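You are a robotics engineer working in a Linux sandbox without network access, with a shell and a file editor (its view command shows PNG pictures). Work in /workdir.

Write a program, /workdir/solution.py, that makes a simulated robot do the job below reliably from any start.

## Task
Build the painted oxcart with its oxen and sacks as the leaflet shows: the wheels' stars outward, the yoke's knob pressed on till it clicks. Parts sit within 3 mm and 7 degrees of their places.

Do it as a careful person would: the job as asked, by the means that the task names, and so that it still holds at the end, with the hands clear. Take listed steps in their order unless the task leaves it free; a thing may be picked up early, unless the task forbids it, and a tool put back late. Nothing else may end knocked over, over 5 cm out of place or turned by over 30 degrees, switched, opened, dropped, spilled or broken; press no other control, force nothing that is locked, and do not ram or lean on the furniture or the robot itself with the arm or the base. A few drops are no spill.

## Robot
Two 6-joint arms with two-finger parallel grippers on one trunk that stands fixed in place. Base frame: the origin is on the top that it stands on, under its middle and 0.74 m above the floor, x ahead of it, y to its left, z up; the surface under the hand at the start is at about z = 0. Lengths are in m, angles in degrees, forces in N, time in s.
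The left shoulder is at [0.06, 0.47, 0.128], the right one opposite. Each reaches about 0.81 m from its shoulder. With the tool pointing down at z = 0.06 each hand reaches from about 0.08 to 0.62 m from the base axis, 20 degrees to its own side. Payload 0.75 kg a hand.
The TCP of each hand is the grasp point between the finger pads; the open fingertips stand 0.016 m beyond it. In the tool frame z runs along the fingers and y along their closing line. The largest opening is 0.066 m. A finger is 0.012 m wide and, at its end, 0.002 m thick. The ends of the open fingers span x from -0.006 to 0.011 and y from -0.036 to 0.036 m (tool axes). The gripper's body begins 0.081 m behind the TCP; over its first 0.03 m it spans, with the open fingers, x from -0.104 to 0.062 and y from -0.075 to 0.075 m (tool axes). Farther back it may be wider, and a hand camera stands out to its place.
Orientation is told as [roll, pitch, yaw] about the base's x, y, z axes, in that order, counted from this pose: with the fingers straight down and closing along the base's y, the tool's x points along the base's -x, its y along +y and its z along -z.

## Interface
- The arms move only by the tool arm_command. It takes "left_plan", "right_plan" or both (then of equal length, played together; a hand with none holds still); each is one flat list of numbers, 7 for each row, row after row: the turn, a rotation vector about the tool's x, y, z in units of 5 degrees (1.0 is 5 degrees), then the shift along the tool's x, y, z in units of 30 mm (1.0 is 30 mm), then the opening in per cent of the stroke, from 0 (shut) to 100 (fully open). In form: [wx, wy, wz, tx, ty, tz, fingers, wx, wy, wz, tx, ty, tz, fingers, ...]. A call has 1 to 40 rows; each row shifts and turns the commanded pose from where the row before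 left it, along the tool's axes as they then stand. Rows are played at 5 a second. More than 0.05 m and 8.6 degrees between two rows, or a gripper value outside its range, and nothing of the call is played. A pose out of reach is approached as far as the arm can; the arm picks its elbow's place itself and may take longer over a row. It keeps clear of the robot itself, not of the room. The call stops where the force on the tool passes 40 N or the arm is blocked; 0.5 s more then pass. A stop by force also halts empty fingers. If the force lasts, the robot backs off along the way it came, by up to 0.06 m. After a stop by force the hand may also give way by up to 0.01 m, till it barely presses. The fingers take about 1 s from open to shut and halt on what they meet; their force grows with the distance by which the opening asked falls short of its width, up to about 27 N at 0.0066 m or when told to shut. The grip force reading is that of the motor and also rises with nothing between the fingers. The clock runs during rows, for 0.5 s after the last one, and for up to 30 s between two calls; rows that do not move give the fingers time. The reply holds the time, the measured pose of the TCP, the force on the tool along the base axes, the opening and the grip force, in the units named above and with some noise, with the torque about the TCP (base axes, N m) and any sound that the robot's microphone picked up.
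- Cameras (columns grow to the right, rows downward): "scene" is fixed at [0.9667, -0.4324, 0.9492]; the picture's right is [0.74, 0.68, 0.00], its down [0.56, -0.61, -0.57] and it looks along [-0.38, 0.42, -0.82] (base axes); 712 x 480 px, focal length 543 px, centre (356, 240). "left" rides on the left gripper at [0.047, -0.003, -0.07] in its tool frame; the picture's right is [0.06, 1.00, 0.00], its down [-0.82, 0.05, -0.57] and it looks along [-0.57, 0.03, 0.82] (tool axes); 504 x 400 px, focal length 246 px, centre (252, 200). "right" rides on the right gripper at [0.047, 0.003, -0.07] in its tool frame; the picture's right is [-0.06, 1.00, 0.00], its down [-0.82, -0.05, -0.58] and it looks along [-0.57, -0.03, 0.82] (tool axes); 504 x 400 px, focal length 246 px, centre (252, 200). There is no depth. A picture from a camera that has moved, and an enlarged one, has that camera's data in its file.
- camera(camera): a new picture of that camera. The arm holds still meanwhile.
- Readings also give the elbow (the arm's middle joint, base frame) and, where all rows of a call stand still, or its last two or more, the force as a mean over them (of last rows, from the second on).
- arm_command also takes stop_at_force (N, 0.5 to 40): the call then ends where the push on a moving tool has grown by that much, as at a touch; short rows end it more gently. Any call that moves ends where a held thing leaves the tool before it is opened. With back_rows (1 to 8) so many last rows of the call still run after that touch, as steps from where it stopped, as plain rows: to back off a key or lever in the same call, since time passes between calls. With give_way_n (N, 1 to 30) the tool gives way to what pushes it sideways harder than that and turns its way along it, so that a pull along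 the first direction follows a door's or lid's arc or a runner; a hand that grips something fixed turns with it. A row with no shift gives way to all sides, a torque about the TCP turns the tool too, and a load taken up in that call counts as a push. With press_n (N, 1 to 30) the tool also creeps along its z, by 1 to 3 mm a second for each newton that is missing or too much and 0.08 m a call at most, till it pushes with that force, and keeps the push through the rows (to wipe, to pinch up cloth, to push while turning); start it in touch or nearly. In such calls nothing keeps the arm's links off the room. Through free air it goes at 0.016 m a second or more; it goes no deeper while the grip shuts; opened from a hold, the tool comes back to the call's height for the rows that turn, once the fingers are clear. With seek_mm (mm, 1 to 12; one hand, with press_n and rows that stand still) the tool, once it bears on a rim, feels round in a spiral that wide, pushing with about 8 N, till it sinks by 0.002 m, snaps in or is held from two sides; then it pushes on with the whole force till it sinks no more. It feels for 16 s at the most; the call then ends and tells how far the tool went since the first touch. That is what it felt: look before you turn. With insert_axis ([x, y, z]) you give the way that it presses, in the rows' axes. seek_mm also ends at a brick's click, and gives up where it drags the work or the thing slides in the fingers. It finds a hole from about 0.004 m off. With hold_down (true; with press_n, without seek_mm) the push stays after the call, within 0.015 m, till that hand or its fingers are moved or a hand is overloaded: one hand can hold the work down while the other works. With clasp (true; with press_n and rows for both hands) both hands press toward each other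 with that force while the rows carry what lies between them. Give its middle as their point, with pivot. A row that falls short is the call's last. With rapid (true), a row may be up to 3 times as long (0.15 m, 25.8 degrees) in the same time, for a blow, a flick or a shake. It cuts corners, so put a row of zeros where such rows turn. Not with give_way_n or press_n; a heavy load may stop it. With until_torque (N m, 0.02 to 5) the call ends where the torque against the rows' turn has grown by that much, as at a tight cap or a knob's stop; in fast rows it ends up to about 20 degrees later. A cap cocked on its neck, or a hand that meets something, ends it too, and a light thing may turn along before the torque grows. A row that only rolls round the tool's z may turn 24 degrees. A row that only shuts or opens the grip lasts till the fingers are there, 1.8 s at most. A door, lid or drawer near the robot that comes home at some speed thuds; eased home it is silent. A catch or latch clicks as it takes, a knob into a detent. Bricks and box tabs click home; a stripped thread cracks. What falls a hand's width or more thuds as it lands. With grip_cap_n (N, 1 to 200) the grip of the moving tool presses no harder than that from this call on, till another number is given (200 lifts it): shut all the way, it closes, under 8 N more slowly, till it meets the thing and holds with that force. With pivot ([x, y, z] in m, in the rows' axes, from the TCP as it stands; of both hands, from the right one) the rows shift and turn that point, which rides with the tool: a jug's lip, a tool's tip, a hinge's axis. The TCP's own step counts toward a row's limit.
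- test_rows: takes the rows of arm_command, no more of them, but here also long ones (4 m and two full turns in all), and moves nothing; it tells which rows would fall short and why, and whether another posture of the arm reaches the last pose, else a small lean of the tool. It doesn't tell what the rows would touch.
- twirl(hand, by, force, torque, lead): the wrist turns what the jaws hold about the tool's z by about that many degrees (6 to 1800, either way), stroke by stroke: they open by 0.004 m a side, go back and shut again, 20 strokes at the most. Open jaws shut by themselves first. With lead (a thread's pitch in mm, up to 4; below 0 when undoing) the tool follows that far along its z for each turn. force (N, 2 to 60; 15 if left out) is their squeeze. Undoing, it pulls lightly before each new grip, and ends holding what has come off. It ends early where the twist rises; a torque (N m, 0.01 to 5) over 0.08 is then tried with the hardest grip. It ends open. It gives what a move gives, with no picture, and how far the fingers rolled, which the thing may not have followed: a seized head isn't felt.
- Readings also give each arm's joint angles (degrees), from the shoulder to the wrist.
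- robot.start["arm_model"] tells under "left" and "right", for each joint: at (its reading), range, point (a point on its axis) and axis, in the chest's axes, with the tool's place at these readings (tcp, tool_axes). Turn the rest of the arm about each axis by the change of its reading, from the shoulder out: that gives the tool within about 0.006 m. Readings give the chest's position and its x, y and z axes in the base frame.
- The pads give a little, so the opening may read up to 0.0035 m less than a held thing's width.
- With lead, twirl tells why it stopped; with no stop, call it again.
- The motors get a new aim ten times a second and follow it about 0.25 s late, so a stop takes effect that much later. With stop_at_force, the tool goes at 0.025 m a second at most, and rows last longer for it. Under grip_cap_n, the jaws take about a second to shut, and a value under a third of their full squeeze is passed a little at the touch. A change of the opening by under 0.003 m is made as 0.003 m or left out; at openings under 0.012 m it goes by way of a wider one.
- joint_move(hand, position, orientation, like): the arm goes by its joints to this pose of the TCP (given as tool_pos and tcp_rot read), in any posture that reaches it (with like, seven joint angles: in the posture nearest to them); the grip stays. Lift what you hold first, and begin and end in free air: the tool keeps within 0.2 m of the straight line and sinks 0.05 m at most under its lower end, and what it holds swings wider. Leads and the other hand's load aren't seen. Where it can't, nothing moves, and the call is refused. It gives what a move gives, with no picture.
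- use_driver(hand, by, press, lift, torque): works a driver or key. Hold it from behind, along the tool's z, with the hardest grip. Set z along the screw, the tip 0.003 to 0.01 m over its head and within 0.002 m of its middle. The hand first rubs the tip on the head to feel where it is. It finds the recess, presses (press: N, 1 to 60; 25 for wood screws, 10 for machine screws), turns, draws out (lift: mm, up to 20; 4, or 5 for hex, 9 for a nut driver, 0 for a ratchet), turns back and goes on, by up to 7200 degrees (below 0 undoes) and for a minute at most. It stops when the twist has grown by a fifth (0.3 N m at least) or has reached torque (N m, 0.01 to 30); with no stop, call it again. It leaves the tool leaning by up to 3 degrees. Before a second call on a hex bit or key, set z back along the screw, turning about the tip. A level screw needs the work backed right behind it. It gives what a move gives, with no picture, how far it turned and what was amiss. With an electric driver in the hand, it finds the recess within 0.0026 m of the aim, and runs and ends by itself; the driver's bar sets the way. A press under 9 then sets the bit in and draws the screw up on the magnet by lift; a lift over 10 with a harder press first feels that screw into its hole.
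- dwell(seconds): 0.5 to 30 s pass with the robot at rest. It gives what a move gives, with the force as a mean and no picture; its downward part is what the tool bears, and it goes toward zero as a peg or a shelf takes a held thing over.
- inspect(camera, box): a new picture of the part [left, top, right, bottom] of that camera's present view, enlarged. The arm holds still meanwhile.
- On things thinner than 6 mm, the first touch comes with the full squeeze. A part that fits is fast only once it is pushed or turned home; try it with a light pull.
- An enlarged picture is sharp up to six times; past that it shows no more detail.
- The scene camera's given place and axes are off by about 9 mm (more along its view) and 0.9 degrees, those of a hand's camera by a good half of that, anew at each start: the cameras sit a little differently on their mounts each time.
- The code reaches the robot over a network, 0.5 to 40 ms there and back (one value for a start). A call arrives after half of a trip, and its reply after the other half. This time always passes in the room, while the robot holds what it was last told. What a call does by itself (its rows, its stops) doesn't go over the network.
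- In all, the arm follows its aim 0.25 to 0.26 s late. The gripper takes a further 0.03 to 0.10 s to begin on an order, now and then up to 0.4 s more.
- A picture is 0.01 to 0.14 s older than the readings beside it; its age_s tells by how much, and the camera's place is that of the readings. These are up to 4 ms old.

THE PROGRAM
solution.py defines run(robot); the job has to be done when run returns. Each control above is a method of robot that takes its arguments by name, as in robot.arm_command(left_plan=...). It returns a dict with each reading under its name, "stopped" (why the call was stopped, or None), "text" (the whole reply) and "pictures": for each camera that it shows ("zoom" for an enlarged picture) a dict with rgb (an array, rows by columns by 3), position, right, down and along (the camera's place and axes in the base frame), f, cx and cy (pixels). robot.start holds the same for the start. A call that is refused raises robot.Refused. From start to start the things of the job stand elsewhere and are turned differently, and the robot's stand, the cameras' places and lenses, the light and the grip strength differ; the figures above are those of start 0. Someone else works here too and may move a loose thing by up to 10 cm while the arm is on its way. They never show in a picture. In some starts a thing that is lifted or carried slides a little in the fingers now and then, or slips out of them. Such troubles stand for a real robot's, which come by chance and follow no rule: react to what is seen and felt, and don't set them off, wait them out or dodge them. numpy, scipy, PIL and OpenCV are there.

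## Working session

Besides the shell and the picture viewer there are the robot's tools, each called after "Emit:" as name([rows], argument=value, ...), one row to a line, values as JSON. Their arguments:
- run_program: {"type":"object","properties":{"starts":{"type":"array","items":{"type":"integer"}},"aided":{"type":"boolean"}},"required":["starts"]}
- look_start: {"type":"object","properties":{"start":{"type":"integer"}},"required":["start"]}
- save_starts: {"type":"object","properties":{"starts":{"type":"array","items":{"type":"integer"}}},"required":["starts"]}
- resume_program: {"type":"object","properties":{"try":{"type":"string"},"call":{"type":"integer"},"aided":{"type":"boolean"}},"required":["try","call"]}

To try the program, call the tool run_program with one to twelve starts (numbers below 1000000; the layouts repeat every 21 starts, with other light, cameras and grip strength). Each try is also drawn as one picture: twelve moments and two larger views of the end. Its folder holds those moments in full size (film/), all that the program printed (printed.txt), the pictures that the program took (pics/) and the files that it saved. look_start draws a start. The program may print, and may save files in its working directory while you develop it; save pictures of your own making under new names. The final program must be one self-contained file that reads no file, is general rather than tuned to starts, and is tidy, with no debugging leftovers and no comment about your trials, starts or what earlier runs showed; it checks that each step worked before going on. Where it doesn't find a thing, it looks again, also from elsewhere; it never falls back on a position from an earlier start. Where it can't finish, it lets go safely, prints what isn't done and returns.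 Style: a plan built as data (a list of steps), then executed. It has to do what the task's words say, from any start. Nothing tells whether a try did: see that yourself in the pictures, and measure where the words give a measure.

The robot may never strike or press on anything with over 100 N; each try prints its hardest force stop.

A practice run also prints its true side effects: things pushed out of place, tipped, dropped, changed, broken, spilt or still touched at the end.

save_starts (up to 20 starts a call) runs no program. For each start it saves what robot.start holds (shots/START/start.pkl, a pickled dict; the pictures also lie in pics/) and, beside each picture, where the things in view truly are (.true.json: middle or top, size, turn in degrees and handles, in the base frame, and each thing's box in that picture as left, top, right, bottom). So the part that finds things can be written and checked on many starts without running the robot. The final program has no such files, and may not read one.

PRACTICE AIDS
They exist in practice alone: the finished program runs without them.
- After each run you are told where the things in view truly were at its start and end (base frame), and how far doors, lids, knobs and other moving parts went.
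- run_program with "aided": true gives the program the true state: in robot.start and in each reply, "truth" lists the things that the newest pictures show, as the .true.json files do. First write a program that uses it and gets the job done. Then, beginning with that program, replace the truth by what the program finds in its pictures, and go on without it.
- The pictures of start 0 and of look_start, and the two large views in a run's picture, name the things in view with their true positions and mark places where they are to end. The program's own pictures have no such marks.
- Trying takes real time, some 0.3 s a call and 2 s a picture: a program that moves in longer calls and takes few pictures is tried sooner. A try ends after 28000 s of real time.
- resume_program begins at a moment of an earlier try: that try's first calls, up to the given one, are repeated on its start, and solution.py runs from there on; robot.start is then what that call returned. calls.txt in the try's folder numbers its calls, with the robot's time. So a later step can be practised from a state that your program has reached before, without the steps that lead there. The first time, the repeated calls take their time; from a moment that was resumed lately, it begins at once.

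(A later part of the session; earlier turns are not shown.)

```bash
cd /workdir && cat src/b_shape.py src/d_see.py
```

```text
# ---------------------------------------------------------------- shapes (drawn in mm)

def box(x0, x1, y0, y1, z0, z1):
    return np.array(list(itertools.product((x0, x1), (y0, y1), (z0, z1))), float)


def post(x, y, half, z0, z1):
    return box(x - half, x + half, y - half, y + half, z0, z1)


def turned(profile, at=(0, 0, 0), axis=2, sides=24):
    """A solid of revolution from (height, radius) pairs."""
    a = np.arange(sides) * 2 * np.pi / sides
    rings = [np.stack([r * np.cos(a), r * np.sin(a), h + 0 * a], 1) for h, r in profile]
    return np.roll(np.vstack(rings), axis + 1, 1) + at


def sawn(outline, half, y=0):
    """A slab across y from an (x, z) outline."""
    return np.array([(x, y + s * half, z) for x, z in outline for s in (-1, 1)], float)


def mirrored(outline):
    return list(outline) + [(-x, z) for x, z in outline]


class Shape:
    """Painted convex pieces, with what is needed to draw them and to keep clear of them."""

    def __init__(self, pieces):
        self.paints = np.array([paint for paint, _ in pieces])
        self.corners, self.faces, edges = [], [], []
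        for index, (_, points) in enumerate(pieces):
            points = points * MM
            hull = ConvexHull(points)
            planes, face = np.unique(hull.equations.round(6) + 0.0, axis=0, return_inverse=True)
            self.corners.append(points[hull.vertices])
            self.faces.append(planes)
            for i, k in itertools.product(range(len(face)), range(3)):
                j = hull.neighbors[i, k]
                if i < j and planes[face[i], :3] @ planes[face[j], :3] < 0.9999:
                    a, b = points[np.delete(hull.simplices[i], k)]
                    edges.append(np.r_[a, b, planes[face[i], :3], planes[face[j], :3], index])
        self.edges = np.array(edges)
        self.points = np.vstack(self.corners)
        self.lows = np.array([c.min(0) for c in self.corners])
        self.highs = np.array([c.max(0) for c in self.corners])
        self.middle = (self.points.min(0) + self.points.max(0)) / 2
        self.radius = norm(self.points - self.middle).max()

    def cast(self, origin, rays):
        """Depth, piece and surface normal where each ray first meets the shape."""
        depth, piece, normal = np.full(len(rays), np.inf), np.full(len(rays), -1), np.zeros((len(rays), 3))
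        to = (self.lows + self.highs) / 2 - origin
        near = norm(to) ** 2 - (unit(rays) @ to.T) ** 2 < (norm(self.highs - self.lows) / 2) ** 2
        for k in np.flatnonzero(near.any(0)):
            rows, planes = np.flatnonzero(near[:, k]), self.faces[k]
            rate = rays[rows] @ planes[:, :3].T + 1e-12
            t = -(planes[:, :3] @ origin + planes[:, 3]) / rate
            entries = np.where(rate < 0, t, -np.inf)
            enter = entries.max(1)
            hit = (enter < np.where(rate > 0, t, np.inf).min(1)) & (enter > 0) & (enter < depth[rows])
            rows = rows[hit]
            depth[rows], piece[rows], normal[rows] = enter[hit], k, planes[entries[hit].argmax(1), :3]
        return depth, piece, normal

    def clearance(self, points, far):
        """How far each point stays outside the shape, up to far."""
        out = np.full(len(points), far)
        close = np.flatnonzero(norm(points - self.middle) < self.radius + far)
        some = points[close]
        for low, high, planes in zip(self.lows, self.highs, self.faces):
            rows = close[((some > low - far) & (some < high + far)).all(1)]
            if len(rows):
                out[rows] = np.minimum(out[rows], (points[rows] @ planes[:, :3].T + planes[:, 3]).max(1))
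        return out


class Body:
    """A shape at a pose in the base frame."""

    def __init__(self, name, kind, place=None, shape=None):
        self.name, self.kind, self.pose = name, kind, place
        self.shape = shape or SHAPES[kind]

    @property
    def middle(self):
        return carry(self.pose, self.shape.middle)


# ---------------------------------------------------------------- pictures

class Eye:
    """Where a camera stood for one or more pictures."""

    def __init__(self, place):
        self.pose = place


def camera_pose(shot):
    axes = np.stack([shot["right"], shot["down"], shot["along"]], 1)
    return pose(shot["position"], Rotation.from_matrix(axes).as_matrix())


class Picture:
    def __init__(self, shot, eye):
        self.rgb, self.eye, self.f = np.asarray(shot["rgb"]), eye, shot["f"]
        self.centre = np.array([shot["cx"], shot["cy"]]) - 0.5
        self.size = np.array(self.rgb.shape[1::-1])

    def project(self, points):
        local = carry(inv(self.eye.pose), points)
        return self.centre + self.f * local[..., :2] / np.maximum(local[..., 2:], 1e-3), local[..., 2]

    def rays(self, pixels):
        flat = (np.asarray(pixels, float) - self.centre) / self.f
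        return np.concatenate([flat, np.ones_like(flat[..., :1])], -1) @ self.eye.pose[:3, :3].T

    def shows(self, pixels, margin=0):
        return ((pixels >= margin) & (pixels <= self.size - 1 - margin)).all(-1)

    def colours(self, pixels):
        grid = np.ascontiguousarray(pixels, np.float32).reshape(len(pixels), -1, 2)
        got = cv2.remap(self.rgb, grid, None, cv2.INTER_LINEAR, borderMode=cv2.BORDER_REPLICATE)
        return got.reshape(*np.shape(pixels)[:-1], 3).astype(np.float32)

    def cast(self, pixels, bodies):
        """Depth, body number, paint and normal of what the model expects at these pixels."""
        rays = self.rays(pixels)
        depth, which = np.full(len(rays), np.inf), np.full(len(rays), -1)
        paint, normal = np.full(len(rays), "", "U8"), np.zeros((len(rays), 3))
        for number, body in enumerate(bodies):
            r = body.pose[:3, :3]
            d, piece, n = body.shape.cast(carry(inv(body.pose), self.eye.pose[:3, 3]), rays @ r)
            hit = d < depth
            depth[hit], which[hit], normal[hit] = d[hit], number, n[hit] @ r.T
            paint[hit] = body.shape.paints[piece[hit]]
        return depth, which, paint, normal


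def outline(picture, body, bodies, count=260):
    """Points on the edges of a body that should show: place, outward normal, paints on both sides."""
    e = body.shape.edges
    e = e[np.isin(body.shape.paints[e[:, 12].astype(int)], TRACKED)]
    view = carry(inv(body.pose), picture.eye.pose[:3, 3]) - e[:, :3]
    front_a, front_b = (e[:, 6:9] * view).sum(1) > 0, (e[:, 9:12] * view).sum(1) > 0
    e = e[(front_a != front_b) | (front_a & ((e[:, 6:9] * e[:, 9:12]).sum(1) < 0.5))]
    a, b = carry(body.pose, e[:, :3]), carry(body.pose, e[:, 3:6])
    lengths = np.r_[0, np.cumsum(norm(np.cross(b - a, unit(a - picture.eye.pose[:3, 3]))))]
    along = (np.arange(count * 12) + 0.5) / (count * 12) * lengths[-1]
    k = np.searchsorted(lengths, along) - 1
    points = a[k] + (b - a)[k] * ((along - lengths[k]) / np.diff(lengths)[k])[:, None]
    pixels, depth = picture.project(points)
    keep = np.flatnonzero(picture.shows(pixels, 5) & (depth > 0.02))
    if len(keep) < 3:
        return None
    spacing = lengths[-1] / (count * 12) * picture.f / np.median(depth[keep])
    keep = keep[::max(1, len(keep) // count, int(2 / spacing))]
    points, pixels, depth, k = points[keep], pixels[keep], depth[keep], k[keep]
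    tangent = unit(picture.project(points + 1e-4 * unit(b - a)[k])[0] - pixels)
    normals = tangent[:, ::-1] * [1, -1]
    bodies = [body] + [other for other in bodies if other is not body]
    n = len(points)
    sides = picture.cast(np.vstack([pixels - normals * 0.05, pixels + normals * 0.05,
                                    pixels - normals * 2.5, pixels + normals * 2.5]), bodies)
    d, which, paint, facing = (v.reshape(4, n, *v.shape[1:]) for v in sides)
    own = body.shape.paints[e[k, 12].astype(int)]
    mine = (which[:2] == 0) & (paint[:2] == own) & (np.abs(d[:2] - depth) < 0.6 * MM)
    inner, rows = np.where(mine[0], 0, 1), np.arange(n)
    outer = 1 - inner
    normals[inner == 1] *= -1
    flat = (facing[0] * facing[1]).sum(1) > 0.7
    keep = mine.any(0) & (d[:2].min(0) > depth - 0.6 * MM) & ~(flat & (paint[0] == paint[1]))
    keep &= paint[2 + inner, rows] == own
    return points[keep], normals[keep], own[keep], paint[2 + outer, rows][keep]


def find_edges(picture, points, normals, inner, outer, reach):
    """How far along its normal each expected edge truly lies (pixels), and how sure that is."""
    pixels, depth = picture.project(points)
    span = float(np.clip(reach * picture.f / np.median(depth), 2.5, 150))
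    step = max(1.0, span / 40)
    half = int(span / step) + 4
    t = np.arange(-half, half + 1) * step
    across = normals[:, None, ::-1] * [1, -1]
    spots = pixels[:, None] + t[:, None] * normals[:, None]
    colour = sum(picture.colours(spots + s * across) for s in (-1.2, 0, 1.2)) / 3
    colour = ndimage.gaussian_filter1d(colour, 0.7, axis=1)
    slope = norm(np.gradient(np.log(colour + 25), axis=1))
    score = slope ** 2 / (slope ** 2 + 0.05 ** 2) * (slope / (slope + 0.1)) ** 0.5
    for paint in np.unique(inner):
        rows = inner == paint
        like = likeness(colour[rows], paint)
        behind, ahead = np.roll(like, 2, 1), np.roll(like, -2, 1)
        same = (outer[rows] == paint)[:, None]
        score[rows] *= behind * np.where(same, ahead, 1 - 0.8 * ahead)
    peak = (slope >= np.roll(slope, 1, 1)) & (slope > np.roll(slope, -1, 1))
    score *= peak * np.exp(-0.5 * (t / span) ** 2) * (np.abs(t) <= span)
    best, rows = np.clip(score.argmax(1), 1, len(t) - 2), np.arange(len(points))
    a, b, c = slope[rows, best - 1], slope[rows, best], slope[rows, best + 1]
    fine = np.clip(0.5 * (a - c) / np.minimum(a - 2 * b + c, -1e-6), -0.5, 0.5)
    return t[best] + fine * step, score[rows, best]


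def fit(sights, loose, bodies, reaches=(4, 2, 1, 0.6)):
    """Move the loose bodies and eyes till the model's edges lie on those in the pictures.

    sights: (picture, body) pairs; loose: thing -> (expected pose, spreads in degrees and mm).
    Returns for each sight the share and number of edges that agree, and each thing's covariance.
    """
    slot = {thing: 6 * i for i, thing in enumerate(loose)}
    scale = np.array([DEG] * 3 + [MM] * 3)
    for reach in reaches:
        found = {}
        for picture, body in sights:
            seen = outline(picture, body, bodies)
            if seen is not None and len(seen[0]) >= 3:
                offset, sure = find_edges(picture, *seen, reach * MM)
                target = (picture.project(seen[0])[0] * seen[1]).sum(1) + offset
                found[picture, body] = carry(inv(body.pose), seen[0]), seen[1], target, sure
        for softness in (0.8, 0.5, 0.3, 0.2, 0.2):
            h, g = np.zeros((6 * len(slot),) * 2), np.zeros(6 * len(slot))
            agree = {sight: (0.0, 0) for sight in sights}
            for thing, (expected, spread) in loose.items():
                at = slice(slot[thing], slot[thing] + 6)
                h[at, at] = np.diag((scale * spread) ** -2.0)
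                g[at] = h[at, at] @ twist_between(thing.pose, expected)
            for (picture, body), (local, normals, target, sure) in found.items():
                points = carry(body.pose, local)
                pixels, depth = picture.project(points)
                miss = target - (pixels * normals).sum(1)
                zoom = picture.f / np.maximum(depth, 0.02)
                pull = np.c_[normals, -((pixels - picture.centre) * normals).sum(1) / picture.f]
                pull = zoom[:, None] * pull @ picture.eye.pose[:3, :3].T
                noise = np.hypot(0.5, 0.15 * MM * zoom)
                weight = sure / (1 + (miss / np.maximum(noise * 1.5, softness * reach * MM * zoom)) ** 2) ** 2
                weight /= noise ** 2 * (1 + len(miss) / 25)
                j = np.zeros((len(miss), len(g)))
                for thing, sign in ((body, 1), (picture.eye, -1)):
                    if thing in slot:
                        arm = points - thing.pose[:3, 3]
                        j[:, slot[thing]:slot[thing] + 6] = sign * np.c_[np.cross(arm, pull), pull]
                h += j.T @ (j * weight[:, None])
                g += j.T @ (weight * miss)
                agree[picture, body] = float(np.mean((sure > 0.1) & (np.abs(miss) < 3 * noise))), len(miss)
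            change = np.linalg.solve(h, g)
            for thing, at in slot.items():
                thing.pose = nudged(thing.pose, change[at:at + 6])
    covariance = np.linalg.inv(h)
    return agree, {thing: covariance[at:at + 6, at:at + 6] for thing, at in slot.items()}
```

```bash
cd /workdir && cat tmp/pshapes.py tmp/f1.py src/x_util.py src/x_draw.py dev.py mont.py
```

```text
PAR=dict(bed=dict(plx=154.5,ply=89.5,plz=15.4,ax=-75,dx=69.2,dy=52,dz=91.5,dzb=77.5,hx=58.7,hy=41,hh=5.5,px=129,py=5.8,pzt=89.7,pzb=78,pinx=117,sq=3.2,sqz=103,pr=2.6,bx=8,by=56,bz=61.5,az=68.5,ar=5.7,ay=89.5,ahy=81.5,ahr=2.5,fx0=24.7,fx1=119.2,fy0=21.2,fy1=59,fz=19.5),
 wheel=dict(r=51,t=4,hr=10,hz=13,br=6.5,dr=49.5),
 stake=dict(w=8,g=3,c=4.5,h=50,ct=51.5,tw=4.5),
 side=dict(l=53.5,t=2.5,h0=41,h1=43,h2=45.8,h3=47),
 gate=dict(l=35.5,t=2.5,h0=42,h1=51,h2=57.5,h3=60),
 pin=dict(r=6,z0=16,z1=27.5,sr=1.9),
 knob=dict(r=7.3,h=16),
 tray=dict(x0=-70,x1=235,y0=-105,y1=172,sx=37,sy=8,sz=21,gx=8,gy=25,wx=31,wy=11,wz=30,cr=13,cz=24,hr=9,hz=28,hx=105,hy=-68),
 sack=dict(r0=19,r1=23,r2=23.4,r3=22.5,r4=17,r5=8,r6=12),
 ox=dict(bw=15,a0=20,a1=63,b0=8,b1=70,c0=-57,c1=61,d0=-61,d1=46,e0=-53,e1=29,f1=26,g1=30,nw=8.5,n0=40,n1=62,n2=45,hw=10,h0=65,h1=42,h2=58,h3=36,h4=52,h5=67,p0=-59,p1=24,pw=14.5,pz=5),
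 )
def mk(kind,p):
    class o:pass
    for k,v in p.items(): setattr(o,k,v)
    S=(-1,1)
    if kind=='bed':
        P=[('plate',box(-o.plx,o.plx,-o.ply,o.ply,0,o.plz)),('plate',box(-87,-63,-9,9,15,62)),('red',box(o.ax-o.dx,o.ax+o.dx,-o.dy,o.dy,o.dzb,o.dz)),
           ('yellow',box(o.ax+o.dx,o.px,-o.py,o.py,o.pzb,o.pzt)),('brass',post(o.pinx,0,o.sq,o.pzt,o.sqz)),('brass',turned([(o.sqz,o.pr),(109.8,o.pr),(111,1.5)],(o.pinx,0,0),sides=12)),
           ('blue',box(o.ax-o.bx,o.ax+o.bx,-o.by,o.by,o.bz,o.dzb)),('wood',turned([(-o.ay,o.ar-1.2),(1.5-o.ay,o.ar),(o.ay-1.5,o.ar),(o.ay,o.ar-1.2)],(o.ax,0,o.az),1))]
        P+=[('hole',post(o.ax+a*o.hx,b*o.hy,o.hh,o.dz,o.dz+.02)) for a in S for b in S]
        P+=[('hole',turned([(-.5,o.ahr),(0.0,o.ahr)],(o.ax,b*o.ahy,o.az+o.ar),sides=12)) for b in S]
        P+=[('plate',box(o.fx0,o.fx1,b*o.fy0,b*o.fy1,o.plz,o.fz)) for b in S]
    if kind=='wheel':
        P=[('black',turned([(-o.t,o.r),(o.t,o.r)],sides=64)),('red',turned([(-o.t-.02,o.dr),(-o.t,o.dr)],sides=64)),('star',turned([(o.t,o.dr),(o.t+.02,o.dr)],sides=64)),('blue',turned([(o.t,o.hr),(o.hz,o.hr)])),('hole',turned([(-o.t-.04,o.br),(o.hz+.02,o.br)]))]
    if kind=='stake':
        P=[('green',post(0,0,o.c,0,o.ct)),('green',post(0,0,o.tw,-12,0))]
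        P+=[('green',np.vstack([box(a*o.g,a*o.w,b*o.g,b*o.w,0,o.h-3),box(a*(o.g+1.3),a*o.w,b*(o.g+1.3),b*o.w,0,o.h)])) for a in S for b in S]
    if kind=='side': P=[('red',sawn(mirrored([(o.l,0),(o.l,o.h0),(49,o.h1),(27,o.h2),(0,o.h3)]),o.t))]
    if kind=='gate': P=[('blue',sawn(mirrored([(o.l,0),(o.l,o.h0),(30,o.h1),(17,o.h2),(0,o.h3)]),o.t))]
    if kind=='pin': P=[('yellow',turned([(o.z0,o.r),(o.z1,o.r),(30,2.5)])),('brass',turned([(0,o.sr),(o.z0,o.sr)],sides=12))]
    if kind=='knob': P=[('crimson',turned([(0,o.r),(o.h-2.5,o.r),(o.h,3.5)]))]
    if kind[:4]=='tray':
        P=[('felt',box(o.x0,o.x1,o.y0,o.y1,0,10)),('wood',box(-o.sx,o.sx,-o.sy,o.sy,10,o.sz)),('wood',box(-40-o.gx,-40+o.gx,100-o.gy,100+o.gy,10,o.sz)),('wood',box(-o.wx,o.wx,-70-o.wy,-70+o.wy,10,o.wz))]
        P+=[('wood',turned([(10,o.cr),(o.cz,o.cr)],(105,y,0))) for y in(-10,50)]+[('wood',turned([(10,o.hr),(o.hz,o.hr)],(o.hx,o.hy,0)))]
        if kind=='trayL':P=[(a,b*[1,-1,1]) for a,b in P]
    if kind=='sack': P=[('tan',turned([(0,o.r0),(6,o.r1),(20,o.r2),(32,o.r3),(44,o.r4),(54,o.r5)])),('tan',turned([(54,7.5),(57,7.5),(67,o.r6)],sides=12))]
    if kind=='ox':
        P=[('white',sawn([(o.a0,o.a1),(o.b0,o.b1),(o.c0,o.c1),(o.d0,o.d1),(o.e0,o.e1),(-7,o.f1),(o.a0,o.g1)],o.bw)),('white',sawn([(o.n0,o.n1),(o.a0,60),(o.a0,34),(o.n0,o.n2)],o.nw)),('white',sawn([(o.n0,o.h5),(o.n0,46),(o.h2,o.h3),(o.h0,o.h1),(o.h4,o.h5)],o.hw)),('green',box(o.p0,o.p1,-o.pw,o.pw,0,o.pz))]
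        P+=[('leg',box(x-5,x+5,y-4,y+4,5,30)) for x in(11.5,-47.5) for y in(-8.5,8.5)]
    if 0:
        P=[('felt',box(o.x0,o.x1,o.y0,o.y1,0,10)),('wood',box(-37,37,-8,8,10,21)),('wood',box(-48,-32,75,125,10,21)),('wood',box(-31,31,-81,-59,10,30))]
        P+=[('wood',turned([(10,13),(24,13)],(105,y,0))) for y in(-10,50)]+[('wood',turned([(10,9),(28,9)],(105,-70,0)))]
    return Shape(P)
SHAPES={k:mk(k,v) for k,v in PAR.items()}
SHAPES['trayL']=mk('trayL',PAR['tray'])
import sys; sys.path.insert(0,'/workdir')
from dev import *
for f in ('src/a_geom.py','src/b_shape.py','tmp/pshapes.py','src/d_see.py','src/x_util.py','src/x_draw.py'): exec(open(f).read())
TRACKED=['red','yellow','blue','green','hole','black','star','crimson','felt','plate','wood','brass','tan','white']
def likeness(c,paint):
    hsv=cv2.cvtColor(c.reshape(-1,1,3)/255,cv2.COLOR_RGB2HSV).reshape(c.shape);h,s,v=np.moveaxis(hsv,-1,0)
    H=dict(red=(12,9,.4,.25),yellow=(46,9,.3,.25),blue=(215,25,.3,.05),green=(145,30,.3,.05),crimson=(355,12,.5,.15))
    if paint not in H: return 0*h+.6
    a=H[paint];return 1.*((np.abs((h-a[0]+180)%360-180)<a[1])&(s>a[2])&(v>a[3]))
def truthbodies(T):
    B=[]
    for t in T:
        c=t['centre'];y=t['yaw']*DEG;n=t['name']
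        if n=='oxcart bed':B.append(Body(n,'bed',flat_pose(c[0],c[1],0,y-np.pi/2)))
        if n=='cart side':B.append(Body(n,'side',flat_pose(c[0],c[1],.01,y)))
        if n=='cart side':B.append(Body('tray','tray' if c[1]<0 else 'trayL',flat_pose(c[0],c[1],0,y+np.pi)))
        if n=='white ox':B.append(Body(n,'ox',flat_pose(c[0],c[1],.01,y-np.pi/2)))
        if n=='toy coffee sack' and t['tilt']==0:B.append(Body(n,'sack',flat_pose(c[0],c[1],t['foot_top_z'][0],y)))
        if n=='cart gate':B.append(Body(n,'gate',flat_pose(c[0],c[1],.01,y)))
        if n=='grooved stake':B.append(Body(n,'stake',flat_pose(c[0],c[1],.024,y)))
        if n=='linchpin':B.append(Body(n,'pin',flat_pose(c[0],c[1],t['foot_top_z'][0],y)))
        if n=='oxcart wheel':
            z=np.array([np.cos(y),np.sin(y),0]);z*=np.sign(z[1]*c[1])
            B.append(Body(n,'wheel',pose(c-z*.0045,tool_rotation(EZ,z))))
    return B

import pickle
np.set_printoptions(precision=2,suppress=True,linewidth=200)
SC=np.array([DEG]*3+[MM]*3)
class Simple:
    def __init__(s,robot):
        s.r=robot; s.last=robot.start; s.cmd={h:read_tool(robot.start,h) for h in SIDE}; s.grip={h:100 for h in SIDE}; s.log=[]
        s.sh={h:np.array([0.06,0.47*SIDE[h],0.128]) for h in SIDE}
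    def rows(s,h,poses):
        out=[];a=s.cmd[h]
        for b in poses:
            d=inv(a)@b; out+=list(rotvec(d[:3,:3])/(5*DEG))+list(d[:3,3]/0.03)+[s.grip[h]]; a=b
        return [float(v) for v in out]
    def go(s,h,T,step=0.03,**k):
        r=s.r.arm_command(**{h+'_plan':s.rows(h,line(s.cmd[h],T,step,7*DEG))},**k); s.cmd[h]=T; s.last=r
        s.log.append(('go',h,T,{a:b for a,b in r.items() if a!='pictures'})); return r
    def pic(s,h,box=None):
        if box is not None: box=np.clip(box,0,[712,480]*2 if h=='scene' else [504,400]*2).tolist()
        r=s.r.camera(camera=h) if box is None else s.r.inspect(camera=h,box=box)
        s.log.append(('pic',h,box,r,{a:b for a,b in s.last.items() if a!='pictures'})); return r
    def dump(s): pickle.dump(s.log,open('log.pkl','wb'))
def aim(p,az,tilt,roll=0):
    return pose(p,rot(EZ*az*DEG)@rot(-EY*tilt*DEG)@DOWN@rot(EZ*roll*DEG))

def overlay(picture,show,bodies,k=1,g=0.8,count=900):
    im=(255*(picture.rgb/255.)**g).astype(np.uint8)
    im=cv2.resize(im,None,fx=k,fy=k,interpolation=cv2.INTER_CUBIC)
    for b in show:
        s=outline(picture,b,bodies,count)
        if s is None: continue
        for u in (picture.project(s[0])[0]+.5)*k-.5:
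            im[int(round(u[1])),int(round(u[0]))]=(0,255,255)
    return im
def subpic(p,X,r):
    u,d=p.project(np.array(X,float));h=int(r*p.f/d);a=np.maximum((u-h).astype(int),0)
    return Picture(dict(rgb=np.ascontiguousarray(p.rgb[a[1]:a[1]+2*h,a[0]:a[0]+2*h]),f=p.f,cx=p.centre[0]+.5-a[0],cy=p.centre[1]+.5-a[1]),p.eye)
import json,glob,cv2,numpy as np,os,pickle
def loadpic(f):
    d=json.load(open(f[:-4]+'.json'))
    for k in('position','right','down','along'): d[k]=np.array(d[k])
    d['rgb']=cv2.imread(f)[:,:,::-1].copy(); d['file']=f
    return d
def proj(p,X):
    d=np.array(X,float)-p['position']; z=d@p['along']
    return np.stack([p['cx']+p['f']*(d@p['right'])/z,p['cy']+p['f']*(d@p['down'])/z],-1)
def stitch(run,k=6):
    full=loadpic(sorted(glob.glob(f'{run}/pics/*_scene.png'))[-1])
    S=cv2.resize(full['rgb'],None,fx=k,fy=k,interpolation=cv2.INTER_CUBIC)
    out=dict(full); out.update(f=full['f']*k,cx=full['cx']*k,cy=full['cy']*k)
    for f in sorted(glob.glob(f'{run}/pics/*_zoom.png'))[::-1]:
        z=loadpic(f)
        if np.linalg.norm(z['position']-full['position'])>0.01: continue
        s=out['f']/z['f']
        M=np.array([[s,0,out['cx']-s*z['cx']+0.5*(s-1)],[0,s,out['cy']-s*z['cy']+0.5*(s-1)]])
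        cv2.warpAffine(z['rgb'],M,S.shape[1::-1],dst=S,borderMode=cv2.BORDER_TRANSPARENT)
    out['rgb']=S
    return out
def crop(p,X,r,size=480):
    u=proj(p,X); d=(np.array(X)-p['position'])@p['along']; h=r*p['f']/d
    s=size/(2*h)
    M=np.array([[s,0,size/2-s*u[0]],[0,s,size/2-s*u[1]]])
    return cv2.warpAffine(p['rgb'],M,(size,size),flags=cv2.INTER_CUBIC)
def save(f,rgb,g=1.0):
    if g!=1: rgb=(255*(rgb/255.)**g).astype(np.uint8)
    cv2.imwrite(f,np.ascontiguousarray(rgb[:,:,::-1]))
def sheet(ims,cols):
    h=max(i.shape[0] for i in ims);w=max(i.shape[1] for i in ims)
    rows=(len(ims)+cols-1)//cols
    S=np.zeros((rows*h,cols*w,3),np.uint8)
    for k,i in enumerate(ims): S[k//cols*h:k//cols*h+i.shape[0],k%cols*w:k%cols*w+i.shape[1]]=i
    return S
def ray(p,u):
    d=p['along']+(u[0]-p['cx'])/p['f']*p['right']+(u[1]-p['cy'])/p['f']*p['down']; return d
def back(p,u,T,axis,val):
    Ti=np.linalg.inv(T); o=Ti[:3,:3]@p['position']+Ti[:3,3]; d=Ti[:3,:3]@ray(p,u)
    return np.round((o+d*(val/1000-o[axis])/d[axis])*1000,1)
def fp(x,y,z,yaw):
    c,s=np.cos(np.radians(yaw)),np.sin(np.radians(yaw)); return np.array([[c,-s,0,x],[s,c,0,y],[0,0,1,z],[0,0,0,1]])
import sys,cv2,numpy as np
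# mont.py out cols [scale] files...
out=sys.argv[1];cols=int(sys.argv[2]);a=sys.argv[3:]
sc=1.0
try: sc=float(a[0]);a=a[1:]
except: pass
ims=[cv2.imread(f) for f in a]
ims=[cv2.resize(i,None,fx=sc,fy=sc,interpolation=cv2.INTER_AREA if sc<1 else cv2.INTER_CUBIC) for i in ims]
h=max(i.shape[0] for i in ims);w=max(i.shape[1] for i in ims)
rows=(len(ims)+cols-1)//cols
S=np.zeros((rows*h,cols*w,3),np.uint8)
for k,(i,f) in enumerate(zip(ims,a)):
    i=i.copy();cv2.putText(i,f.split('/')[-1][:-4],(4,14),0,0.45,(0,255,255),1)
    S[k//cols*h:k//cols*h+i.shape[0],k%cols*w:k%cols*w+i.shape[1]]=i
cv2.imwrite(out,S)
```

View /workdir/start0/pics/000_scene.png

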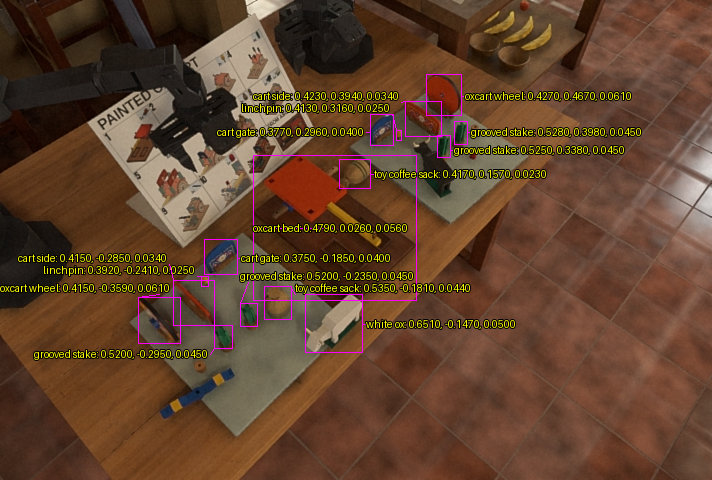

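```bash
cd /workdir && ls runs runs/008_start10 runs/004_start0/pics | head -120 && cat tmp/e3.py && cat tmp/e2.py && cat tmp/f2.py tmp/f3.py
```

```text
runs:
002_start1
003_start13
004_start0
004_start18
004_start3
005_start1
005_start9
006_start12
006_start14
006_start17
006_start9
007_start10
008_start10

runs/004_start0/pics:
000_left.json
000_left.png
000_right.json
000_right.png
000_scene.json
000_scene.png
004_scene.json
004_scene.png
005_zoom.json
005_zoom.png
006_zoom.json
006_zoom.png
007_zoom.json
007_zoom.png
008_zoom.json
008_zoom.png
009_zoom.json
009_zoom.png
010_zoom.json
010_zoom.png
011_zoom.json
011_zoom.png
012_zoom.json
012_zoom.png
013_zoom.json
013_zoom.png
014_zoom.json
014_zoom.png
015_zoom.json
015_zoom.png
016_zoom.json
016_zoom.png
017_zoom.json
017_zoom.png
018_zoom.json
018_zoom.png
019_zoom.json
019_zoom.png
020_zoom.json
020_zoom.png
021_zoom.json
021_zoom.png
022_zoom.json
022_zoom.png
023_zoom.json
023_zoom.png
024_zoom.json
024_zoom.png
025_zoom.json
025_zoom.png
026_zoom.json
026_zoom.png
027_zoom.json
027_zoom.png
028_zoom.json
028_zoom.png
029_zoom.json
029_zoom.png
030_zoom.json
030_zoom.png
031_zoom.json
031_zoom.png
032_zoom.json
032_zoom.png
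033_zoom.json
033_zoom.png
034_zoom.json
034_zoom.png
035_zoom.json
035_zoom.png

runs/008_start10:
calls.txt
film
film.png
log.pkl
pics
printed.txt
solution.py
def run(robot):
    s=Simple(robot)
    s.go('right',aim([0.25,-0.62,0.28],-30,0));h='left'
    r=s.pic('scene');p=Picture(r['pictures']['scene'],Eye(camera_pose(r['pictures']['scene'])))
    P=np.array([0.55,0.36,0.28]);v=unit(p.eye.pose[:3,3]-P);y=unit(np.cross(EZ,v));z=np.cross(y,v)
    s.go(h,aim([.45,.4,.3],0,20))
    for roll,g in ((0,100),(0,0),(90,0),(90,100),(170,100)):
        s.grip[h]=g;T=pose(P,tool_rotation(y,z)@rot(EZ*roll*DEG));s.go(h,T);s.go(h,T)
        u=p.project(carry(T,[0,0,-0.1]))[0];s.pic('scene',[u[0]-170,max(0,u[1]-115),u[0]+170,u[1]+115])
        u=p.project(carry(T,[0,0,-0.03]))[0];s.pic('scene',[u[0]-75,u[1]-50,u[0]+75,u[1]+50])
    T=aim([0.45,0.25,0.2],0,-20);s.go(h,T)
    for g in (100,50,20,0):
        s.grip[h]=g;r=s.go(h,T);s.go(h,T);s.pic(h);s.pic(h,[126,80,378,280])
    s.grip[h]=100
    s.go(h,aim([0.3,0.3,0.2],-90,0));s.go(h,aim([0.29,0.15,0.14],-175,10));s.pic(h);s.pic(h,[126,0,378,200]);s.pic(h,[126,100,378,300])
    s.dump()
def run(robot):
    import sys
    sys.stdout=open('out.txt','w',buffering=1)
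    s=Simple(robot);t=time.time()
    rng=np.random.default_rng(1)
    park={h:aim([0.25,0.62*SIDE[h],0.28],30*SIDE[h],0) for h in SIDE}
    for h in SIDE: s.go(h,park[h])
    r=s.pic('scene');p=Picture(r['pictures']['scene'],Eye(camera_pose(r['pictures']['scene'])));truth=r['truth']
    C=p.project([[x,y,z] for x in (0.3,0.75) for y in (-0.5,0.55) for z in (0,0.1)])[0]
    hull=cv2.convexHull(C.astype(np.float32))
    for y in range(0,401,66):
        for x in range(0,594,98):
            if cv2.pointPolygonTest(hull,(x+59.,y+40.),True)>-25: s.pic('scene',[x,y,x+118.67,y+80])
    for h in SIDE:
        n=0
        for y in (0.45,0.4,0.35,0.3,0.3,0.25,0.2,0.15,0.12,0.1,0.1,0.08,0.08,0.05,0.05,0.1,0.2,0.3):
            while True:
                P=np.array([rng.uniform(0.36,0.5),y*SIDE[h],rng.uniform(0.17,0.24)])
                az=np.arctan2(P[1]-s.sh[h][1],P[0]-.06)/DEG+rng.uniform(-40,40)
                T=aim(P,az,rng.uniform(-10,45 if y<.15 else 20),rng.uniform(-30,30))
                if joints_for(s.sh[h],T)[1]<0.58:break
            s.go(h,T);s.pic(h);s.pic(h,[126,0,378,200]);n+=1
            if n%4==0:
                u=p.project(carry(T,[0,0,-0.06]))[0];u=np.clip(u,[119,80],[592,400]);s.pic('scene',[u[0]-119,u[1]-80,u[0]+119,u[1]+80])
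        s.go(h,park[h])
    s.dump();print(time.time()-t)
    h='left';T=aim([0.42,0.08,0.18],-45,25);r=s.go(h,T);q0=joints_for(s.sh[h],T)[0]
    for j,w in ((0,.25),(1,1.2),(2,.6),(3,.5),(4,.5),(5,.5)):
        q=q0.copy();q[j]+=3*DEG;r=s.go(h,arm_frames(s.sh[h],q)[0]);A=read_tool(r,h);J=jacobian(s.sh[h],q)[3:,j];qa=read_joints(r,h)
        o=[]
        for d in [.05]*8+[-w*1.4]+[-w*.15]*8:
            q[j]+=d*DEG;r=s.go(h,arm_frames(s.sh[h],q)[0]);o.append([(q[j]-q0[j])/DEG-3,(read_joints(r,h)-q)[j]/DEG,(read_tool(r,h)-A)[:3,3]@J/(J@J+1e-6)/DEG])
            if j<3 and len(o) in (1,8,13,17): s.pic(h)
        print('joint',j);print(np.array(o).T)
    # a light sideways touch on the deck: is the jig loose?
    c=truth[0]['centre'];B=flat_pose(c[0],c[1],0,truth[0]['yaw']*DEG-np.pi/2)
    s.grip[h]=0;P=carry(B,[-0.12 if B[0,0]>0 else -0.03,0,0]);T=aim([P[0],P[1]+0.09,0.16],-45,40);s.go(h,T)
    T=aim([P[0],P[1]+0.09,0.085],-45,40);r=s.go(h,T)
    f0=np.array(r['left_wrist_force'])
    for k in range(12):
        T=shifted(T,[-0.002,-0.004,0]);r=s.go(h,T);x=s.pic('scene')['truth'][0]
        print(twist_between(T,read_tool(r,h))/SC,r['left_wrist_force'],r['stopped'],x['centre'],x['yaw'])
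        if r['stopped'] or norm(np.array(x['centre'])-c)>0.002 or abs(read_joints(r,h)-joints_for(s.sh[h],T)[0])[0]>2.0*DEG:break
    s.go(h,shifted(T,[0.01,0.04,0]));s.go(h,shifted(T,[0,0.04,0.1]))
    s.dump();print(time.time()-t)
exec(open('/workdir/tmp/f1.py').read())
def coarse(p,B):
    L={k:likeness(p.rgb.astype(np.float32),k).astype(np.float32) for k in('red','blue','green','yellow')}
    g=np.stack(np.meshgrid(np.arange(-40,544,2),np.arange(-40,440,2)),-1);best=(-1,);e0=p.eye.pose
    for roll in(-4,0,4):
        p.eye.pose=e0@pose(rotation=rot(EZ*roll*DEG))
        pa=p.cast(g.reshape(-1,2),B)[2].reshape(g.shape[:2])
        m=sum(cv2.matchTemplate((pa==k).astype(np.float32),(L[k]-.15*(p.rgb.max(2)>60))[::2,::2].astype(np.float32),cv2.TM_CCORR)*(1 if k=='red' else 3) for k in L)
        _,v,_,u=cv2.minMaxLoc(m)
        if v>best[0] or len(best)==1:best=(v,p.eye.pose,np.array(u)*2-40.)
    d=best[2]/p.f/1.2
    p.eye.pose=best[1]@pose(rotation=rot([-d[1],d[0],0]))
OUT={}
for s in (14,17,9,12):
    L=pickle.load(open(f'runs/006_start{s}/log.pkl','rb'));P=[e for e in L if e[0]=='pic']
    B=truthbodies(P[0][3]['truth']);nom=camera_pose(P[0][3]['pictures']['scene']);eye=Eye(nom)
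    full=Picture(P[0][3]['pictures']['scene'],eye);i=1;tiles=[]
    while P[i][1]=='scene': tiles.append(Picture(P[i][3]['pictures']['zoom'],eye));i+=1
    fit([(full,b) for b in B if b.kind[:4]!='tray'],{eye:(nom,[2,2,2,30,30,30])},B,(30,30,20,20,12,8,6,4))
    def vis(ps):return [(p,b) for p in ps for b in B if p.shows(p.project(b.middle)[0],-p.f*b.shape.radius/max(.05,p.project(b.middle)[1])) and p.project(b.middle)[1]>0]
    S=vis(tiles);a,_=fit(S,{eye:(nom,[2,2,2,30,30,30])},B,(4,2))
    lo={b:(b.pose,[.01,.01,1,.5,.5,.01] if b.kind not in('wheel','side','gate','stake') else [1,1,1,.5,.5,.05]) for b in B};lo[eye]=(nom,[2,2,2,30,30,30])
    a,_=fit(S,lo,B,(3,2,1));print(s,twist_between(nom,eye.pose)/SC)
    H=[]
    for k in range(i,len(P)-1):
        e=P[k]
        if e[1]!='scene' and e[2] is None and P[k+1][1]==e[1] and P[k+1][2] is not None:
            h=e[1];n=camera_pose(e[3]['pictures'][h]);E=Eye(n);ps=[Picture(e[3]['pictures'][h],E),Picture(P[k+1][3]['pictures']['zoom'],E)]
            if e[3]['truth'][0]['centre']!=P[0][3]['truth'][0]['centre']: print('bed moved',k);continue
            coarse(ps[0],B)
            fit(vis(ps[:1]),{E:(n,[5,5,5,8,8,8])},B,(12,8,5,3))
            a,c=fit(vis(ps),{E:(n,[5,5,5,20,20,20])},B,(3,2,1))
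            v=np.array(list(a.values()));ag=v[:,0]@v[:,1]/v[:,1].sum()
            T=read_tool(e[4],h);Tt=E.pose@inv(n)@T;tw=twist_between(T,Tt)
            print(h,round(ag,2),int(v[:,1].sum()),tw/SC,T[:3,:3].T@tw[:3]/DEG,T[:3,:3].T@tw[3:]/MM,np.sqrt(np.diag(c[E])[3:].sum()).round(5)/MM) if s==9 else 0
            H.append((h,ag,e[4],n,E.pose,c[E],[e[3]['pictures'][h],P[k+1][3]['pictures']['zoom']]))
    OUT[s]=dict(B=[(b.name,b.kind,b.pose) for b in B],eye=eye.pose,tiles=[e[3]['pictures']['zoom'] for e in P[1:i]],H=H)
pickle.dump(OUT,open('tmp/cal.pkl','wb'))
exec(open('/workdir/tmp/f1.py').read())
OUT=pickle.load(open('tmp/cal.pkl','rb'))
for s,D in OUT.items():
    B=[Body(*b) for b in D['B']]
    def vis(ps):return [(p,b) for p in ps for b in B if p.shows(p.project(b.middle)[0],-p.f*b.shape.radius/max(.05,p.project(b.middle)[1])) and p.project(b.middle)[1]>0]
    H=[list(h) for h in D['H']]
    for it in range(2):
      for i,e in enumerate(H):
        if e[1]>0.44:continue
        c=[j for j,o in enumerate(H) if o[0]==e[0] and o[1]>0.44]
        if not c:continue
        for j in sorted(c,key=lambda j:abs(j-i))[it:it+1]:
            n=e[3]@inv(H[j][3])@H[j][4];E=Eye(n);ps=[Picture(x,E) for x in e[6]]
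            fit(vis(ps[:1]),{E:(n,[3,3,3,10,10,10])},B,(8,8,5,3))
            a,cv=fit(vis(ps),{E:(n,[5,5,5,20,20,20])},B,(3,2,1))
            v=np.array(list(a.values()));ag=v[:,0]@v[:,1]/v[:,1].sum()
            if ag>e[1]:e[1]=ag;e[4]=E.pose;e[5]=cv[E]
    D['H']=H
    for h,ag,r,n,E,c,_ in H:
        T=read_tool(r,h);tw=twist_between(T,E@inv(n)@T)
        if (s,h) in((9,'left'),(14,'right'),(12,'left')):print(s,h,round(ag,2),tw/SC,T[:3,:3].T@tw[:3]/DEG,T[:3,:3].T@tw[3:]/MM,(read_joints(r,h)/DEG).round())
pickle.dump(OUT,open('tmp/cal.pkl','wb'))
```

```bash
cd /workdir && ls runs/003_start13/pics | grep png | tr '\n' ' ' && cd runs/008_start10/pics && python3 /workdir/mont.py /workdir/tmp/m1.png 2 008_zoom.png 012_zoom.png 017_zoom.png 021_zoom.png && python3 /workdir/mont.py /workdir/tmp/m2.png 3 031_left.png 035_left.png 039_left.png 032_zoom.png 036_zoom.png 040_zoom.png; ls | grep png | tr '\n' ' '
```

```text
000_left.png 000_right.png 000_scene.png 003_scene.png 004_zoom.png 005_zoom.png 006_zoom.png 007_zoom.png 008_zoom.png 009_zoom.png 010_zoom.png 011_zoom.png 000_left.png 000_right.png 000_scene.png 002_scene.png 007_zoom.png 008_zoom.png 011_zoom.png 012_zoom.png 016_zoom.png 017_zoom.png 020_zoom.png 021_zoom.png 025_zoom.png 026_zoom.png 031_left.png 032_zoom.png 035_left.png 036_zoom.png 039_left.png 040_zoom.png 044_left.png 045_zoom.png 049_left.png 050_zoom.png 051_zoom.png 
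```

View /workdir/tmp/m1.png

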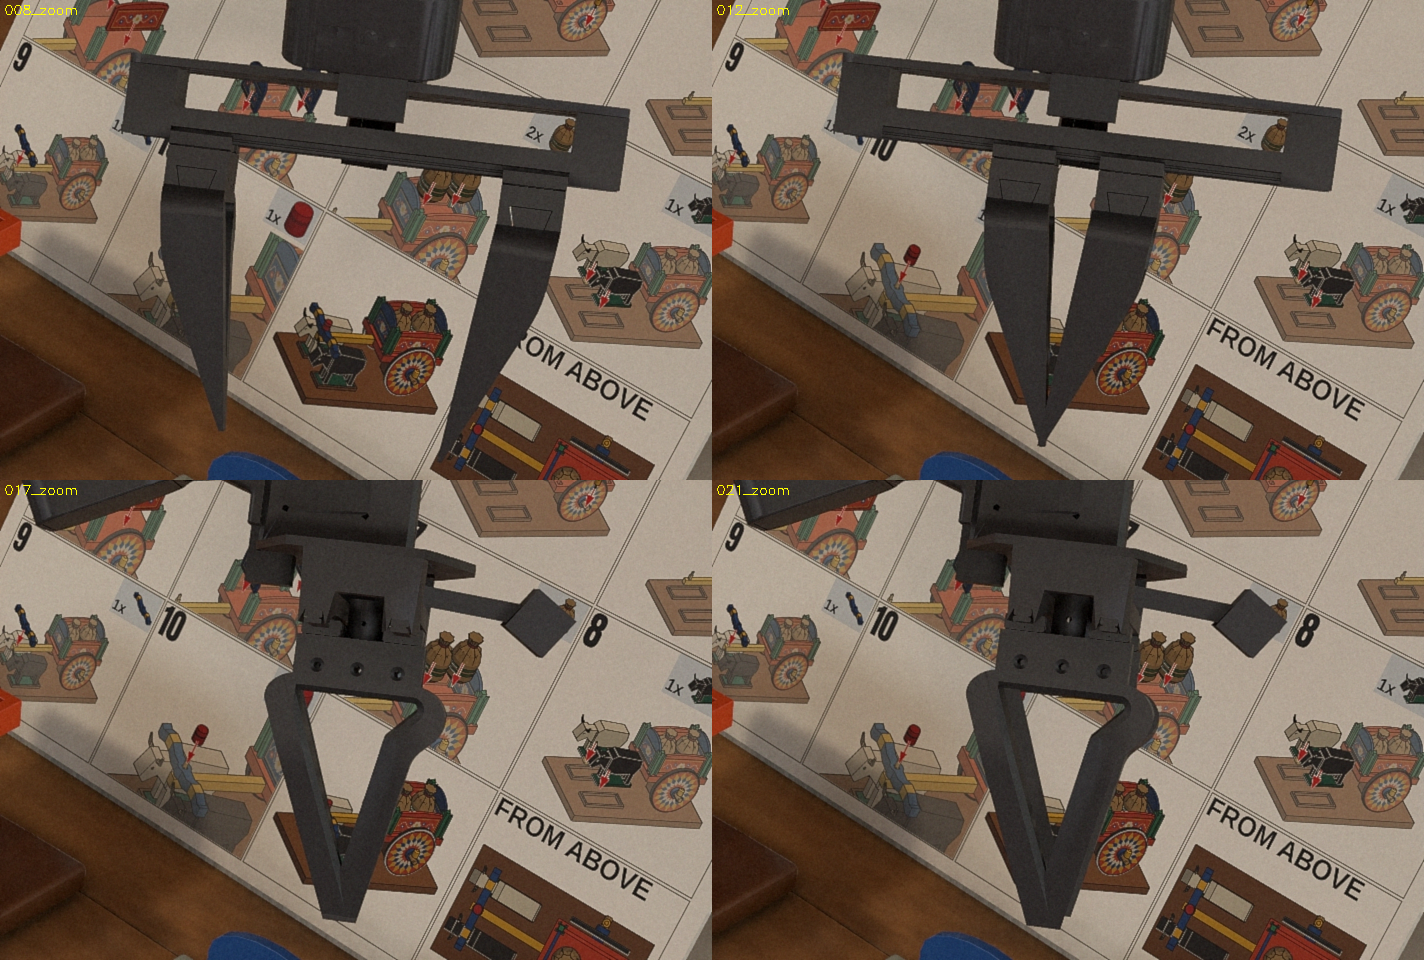

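View /workdir/tmp/m2.png

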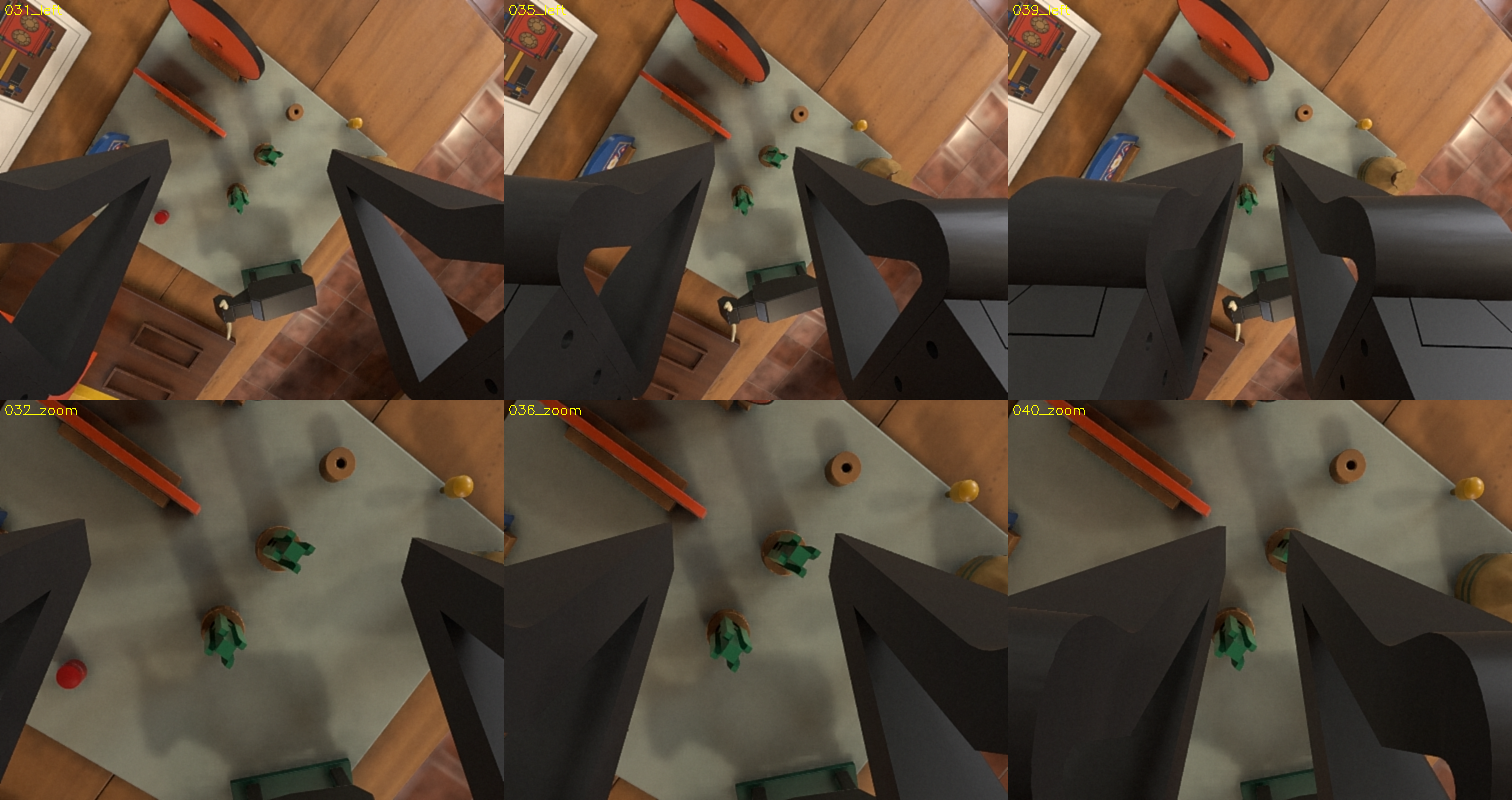

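```bash
cd /workdir/runs/008_start10/pics && python3 /workdir/mont.py /workdir/tmp/m1.png 2 049_left.png 050_zoom.png 051_zoom.png ../../003_start13/pics/010_zoom.png; cat /workdir/shots/0/pics/000_scene.true.json | head -c 2500; grep -il "end\|goal\|place" /workdir/shots/0/pics/*.json /workdir/start0/pics/*.json
```

```text
{"time_s": 0.0, "things": [{"name": "oxcart bed", "centre": [0.479, 0.026, 0.056], "size": [0.18, 0.31, 0.111], "yaw": 89.0, "tilt": 0, "foot_top_z": [0.0, 0.111], "box": [253, 155, 416, 300]}, {"name": "oxcart wheel", "centre": [0.415, -0.359, 0.061], "size": [0.102, 0.102, 0.017], "yaw": -89.0, "tilt": 90, "foot_top_z": [0.01, 0.112], "box": [138, 297, 180, 343]}, {"name": "linchpin", "centre": [0.392, -0.241, 0.025], "size": [0.012, 0.012, 0.03], "yaw": 144.0, "tilt": 0, "foot_top_z": [0.01, 0.04], "box": [201, 276, 208, 286]}, {"name": "grooved stake", "centre": [0.52, -0.295, 0.045], "size": [0.016, 0.016, 0.065], "yaw": 90.0, "tilt": 0, "foot_top_z": [0.012, 0.077], "box": [214, 325, 232, 348]}, {"name": "grooved stake", "centre": [0.52, -0.235, 0.045], "size": [0.016, 0.016, 0.065], "yaw": 90.0, "tilt": 0, "foot_top_z": [0.012, 0.077], "box": [240, 303, 257, 326]}, {"name": "cart side", "centre": [0.415, -0.285, 0.034], "size": [0.107, 0.005, 0.047], "yaw": -180.0, "tilt": 0, "foot_top_z": [0.01, 0.057], "box": [173, 280, 214, 325]}, {"name": "cart gate", "centre": [0.375, -0.185, 0.04], "size": [0.071, 0.005, 0.06], "yaw": 90.0, "tilt": 0, "foot_top_z": [0.01, 0.07], "box": [204, 239, 237, 274]}, {"name": "toy coffee sack", "centre": [0.535, -0.181, 0.044], "size": [0.047, 0.047, 0.068], "yaw": 7.0, "tilt": 0, "foot_top_z": [0.01, 0.078], "box": [264, 286, 291, 319]}, {"name": "white ox", "centre": [0.651, -0.147, 0.05], "size": [0.046, 0.124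, 0.081], "yaw": 1.0, "tilt": 0, "foot_top_z": [0.01, 0.091], "box": [305, 294, 362, 352]}, {"name": "oxcart wheel", "centre": [0.427, 0.467, 0.061], "size": [0.102, 0.102, 0.017], "yaw": -91.0, "tilt": 90, "foot_top_z": [0.01, 0.112], "box": [426, 74, 461, 115]}, {"name": "linchpin", "centre": [0.413, 0.316, 0.025], "size": [0.012, 0.012, 0.03], "yaw": 91.0, "tilt": 0, "foot_top_z": [0.01, 0.04], "box": [396, 130, 401, 140]}, {"name": "grooved stake", "centre": [0.528, 0.398, 0.045], "size": [0.016, 0.016, 0.065], "yaw": 87.0, "tilt": 0, "foot_top_z": [0.012, 0.077], "box": [454, 121, 467, 144]}, {"name": "grooved stake", "centre": [0.525, 0.338, 0.045], "size": [0.016, 0.016, 0.065], "yaw": 87.0, "tilt": 0, "foot_top_z": [0.012, 0.077], "box": [437, 135, 450, 157]}, {"name": "cart side", "centre": [0.423, 0.394, 0.034], "size": [0.107, 0.005, 0.047], "yaw": 177.0, "tilt": 0, "foot_top_z": [0.01, 0.057], "box": [405, 101, 441, 136]}, {"name": "cart gate", "centre": [0.377, 0.296, 0.04], "size": [0.071, 0.005, 
```

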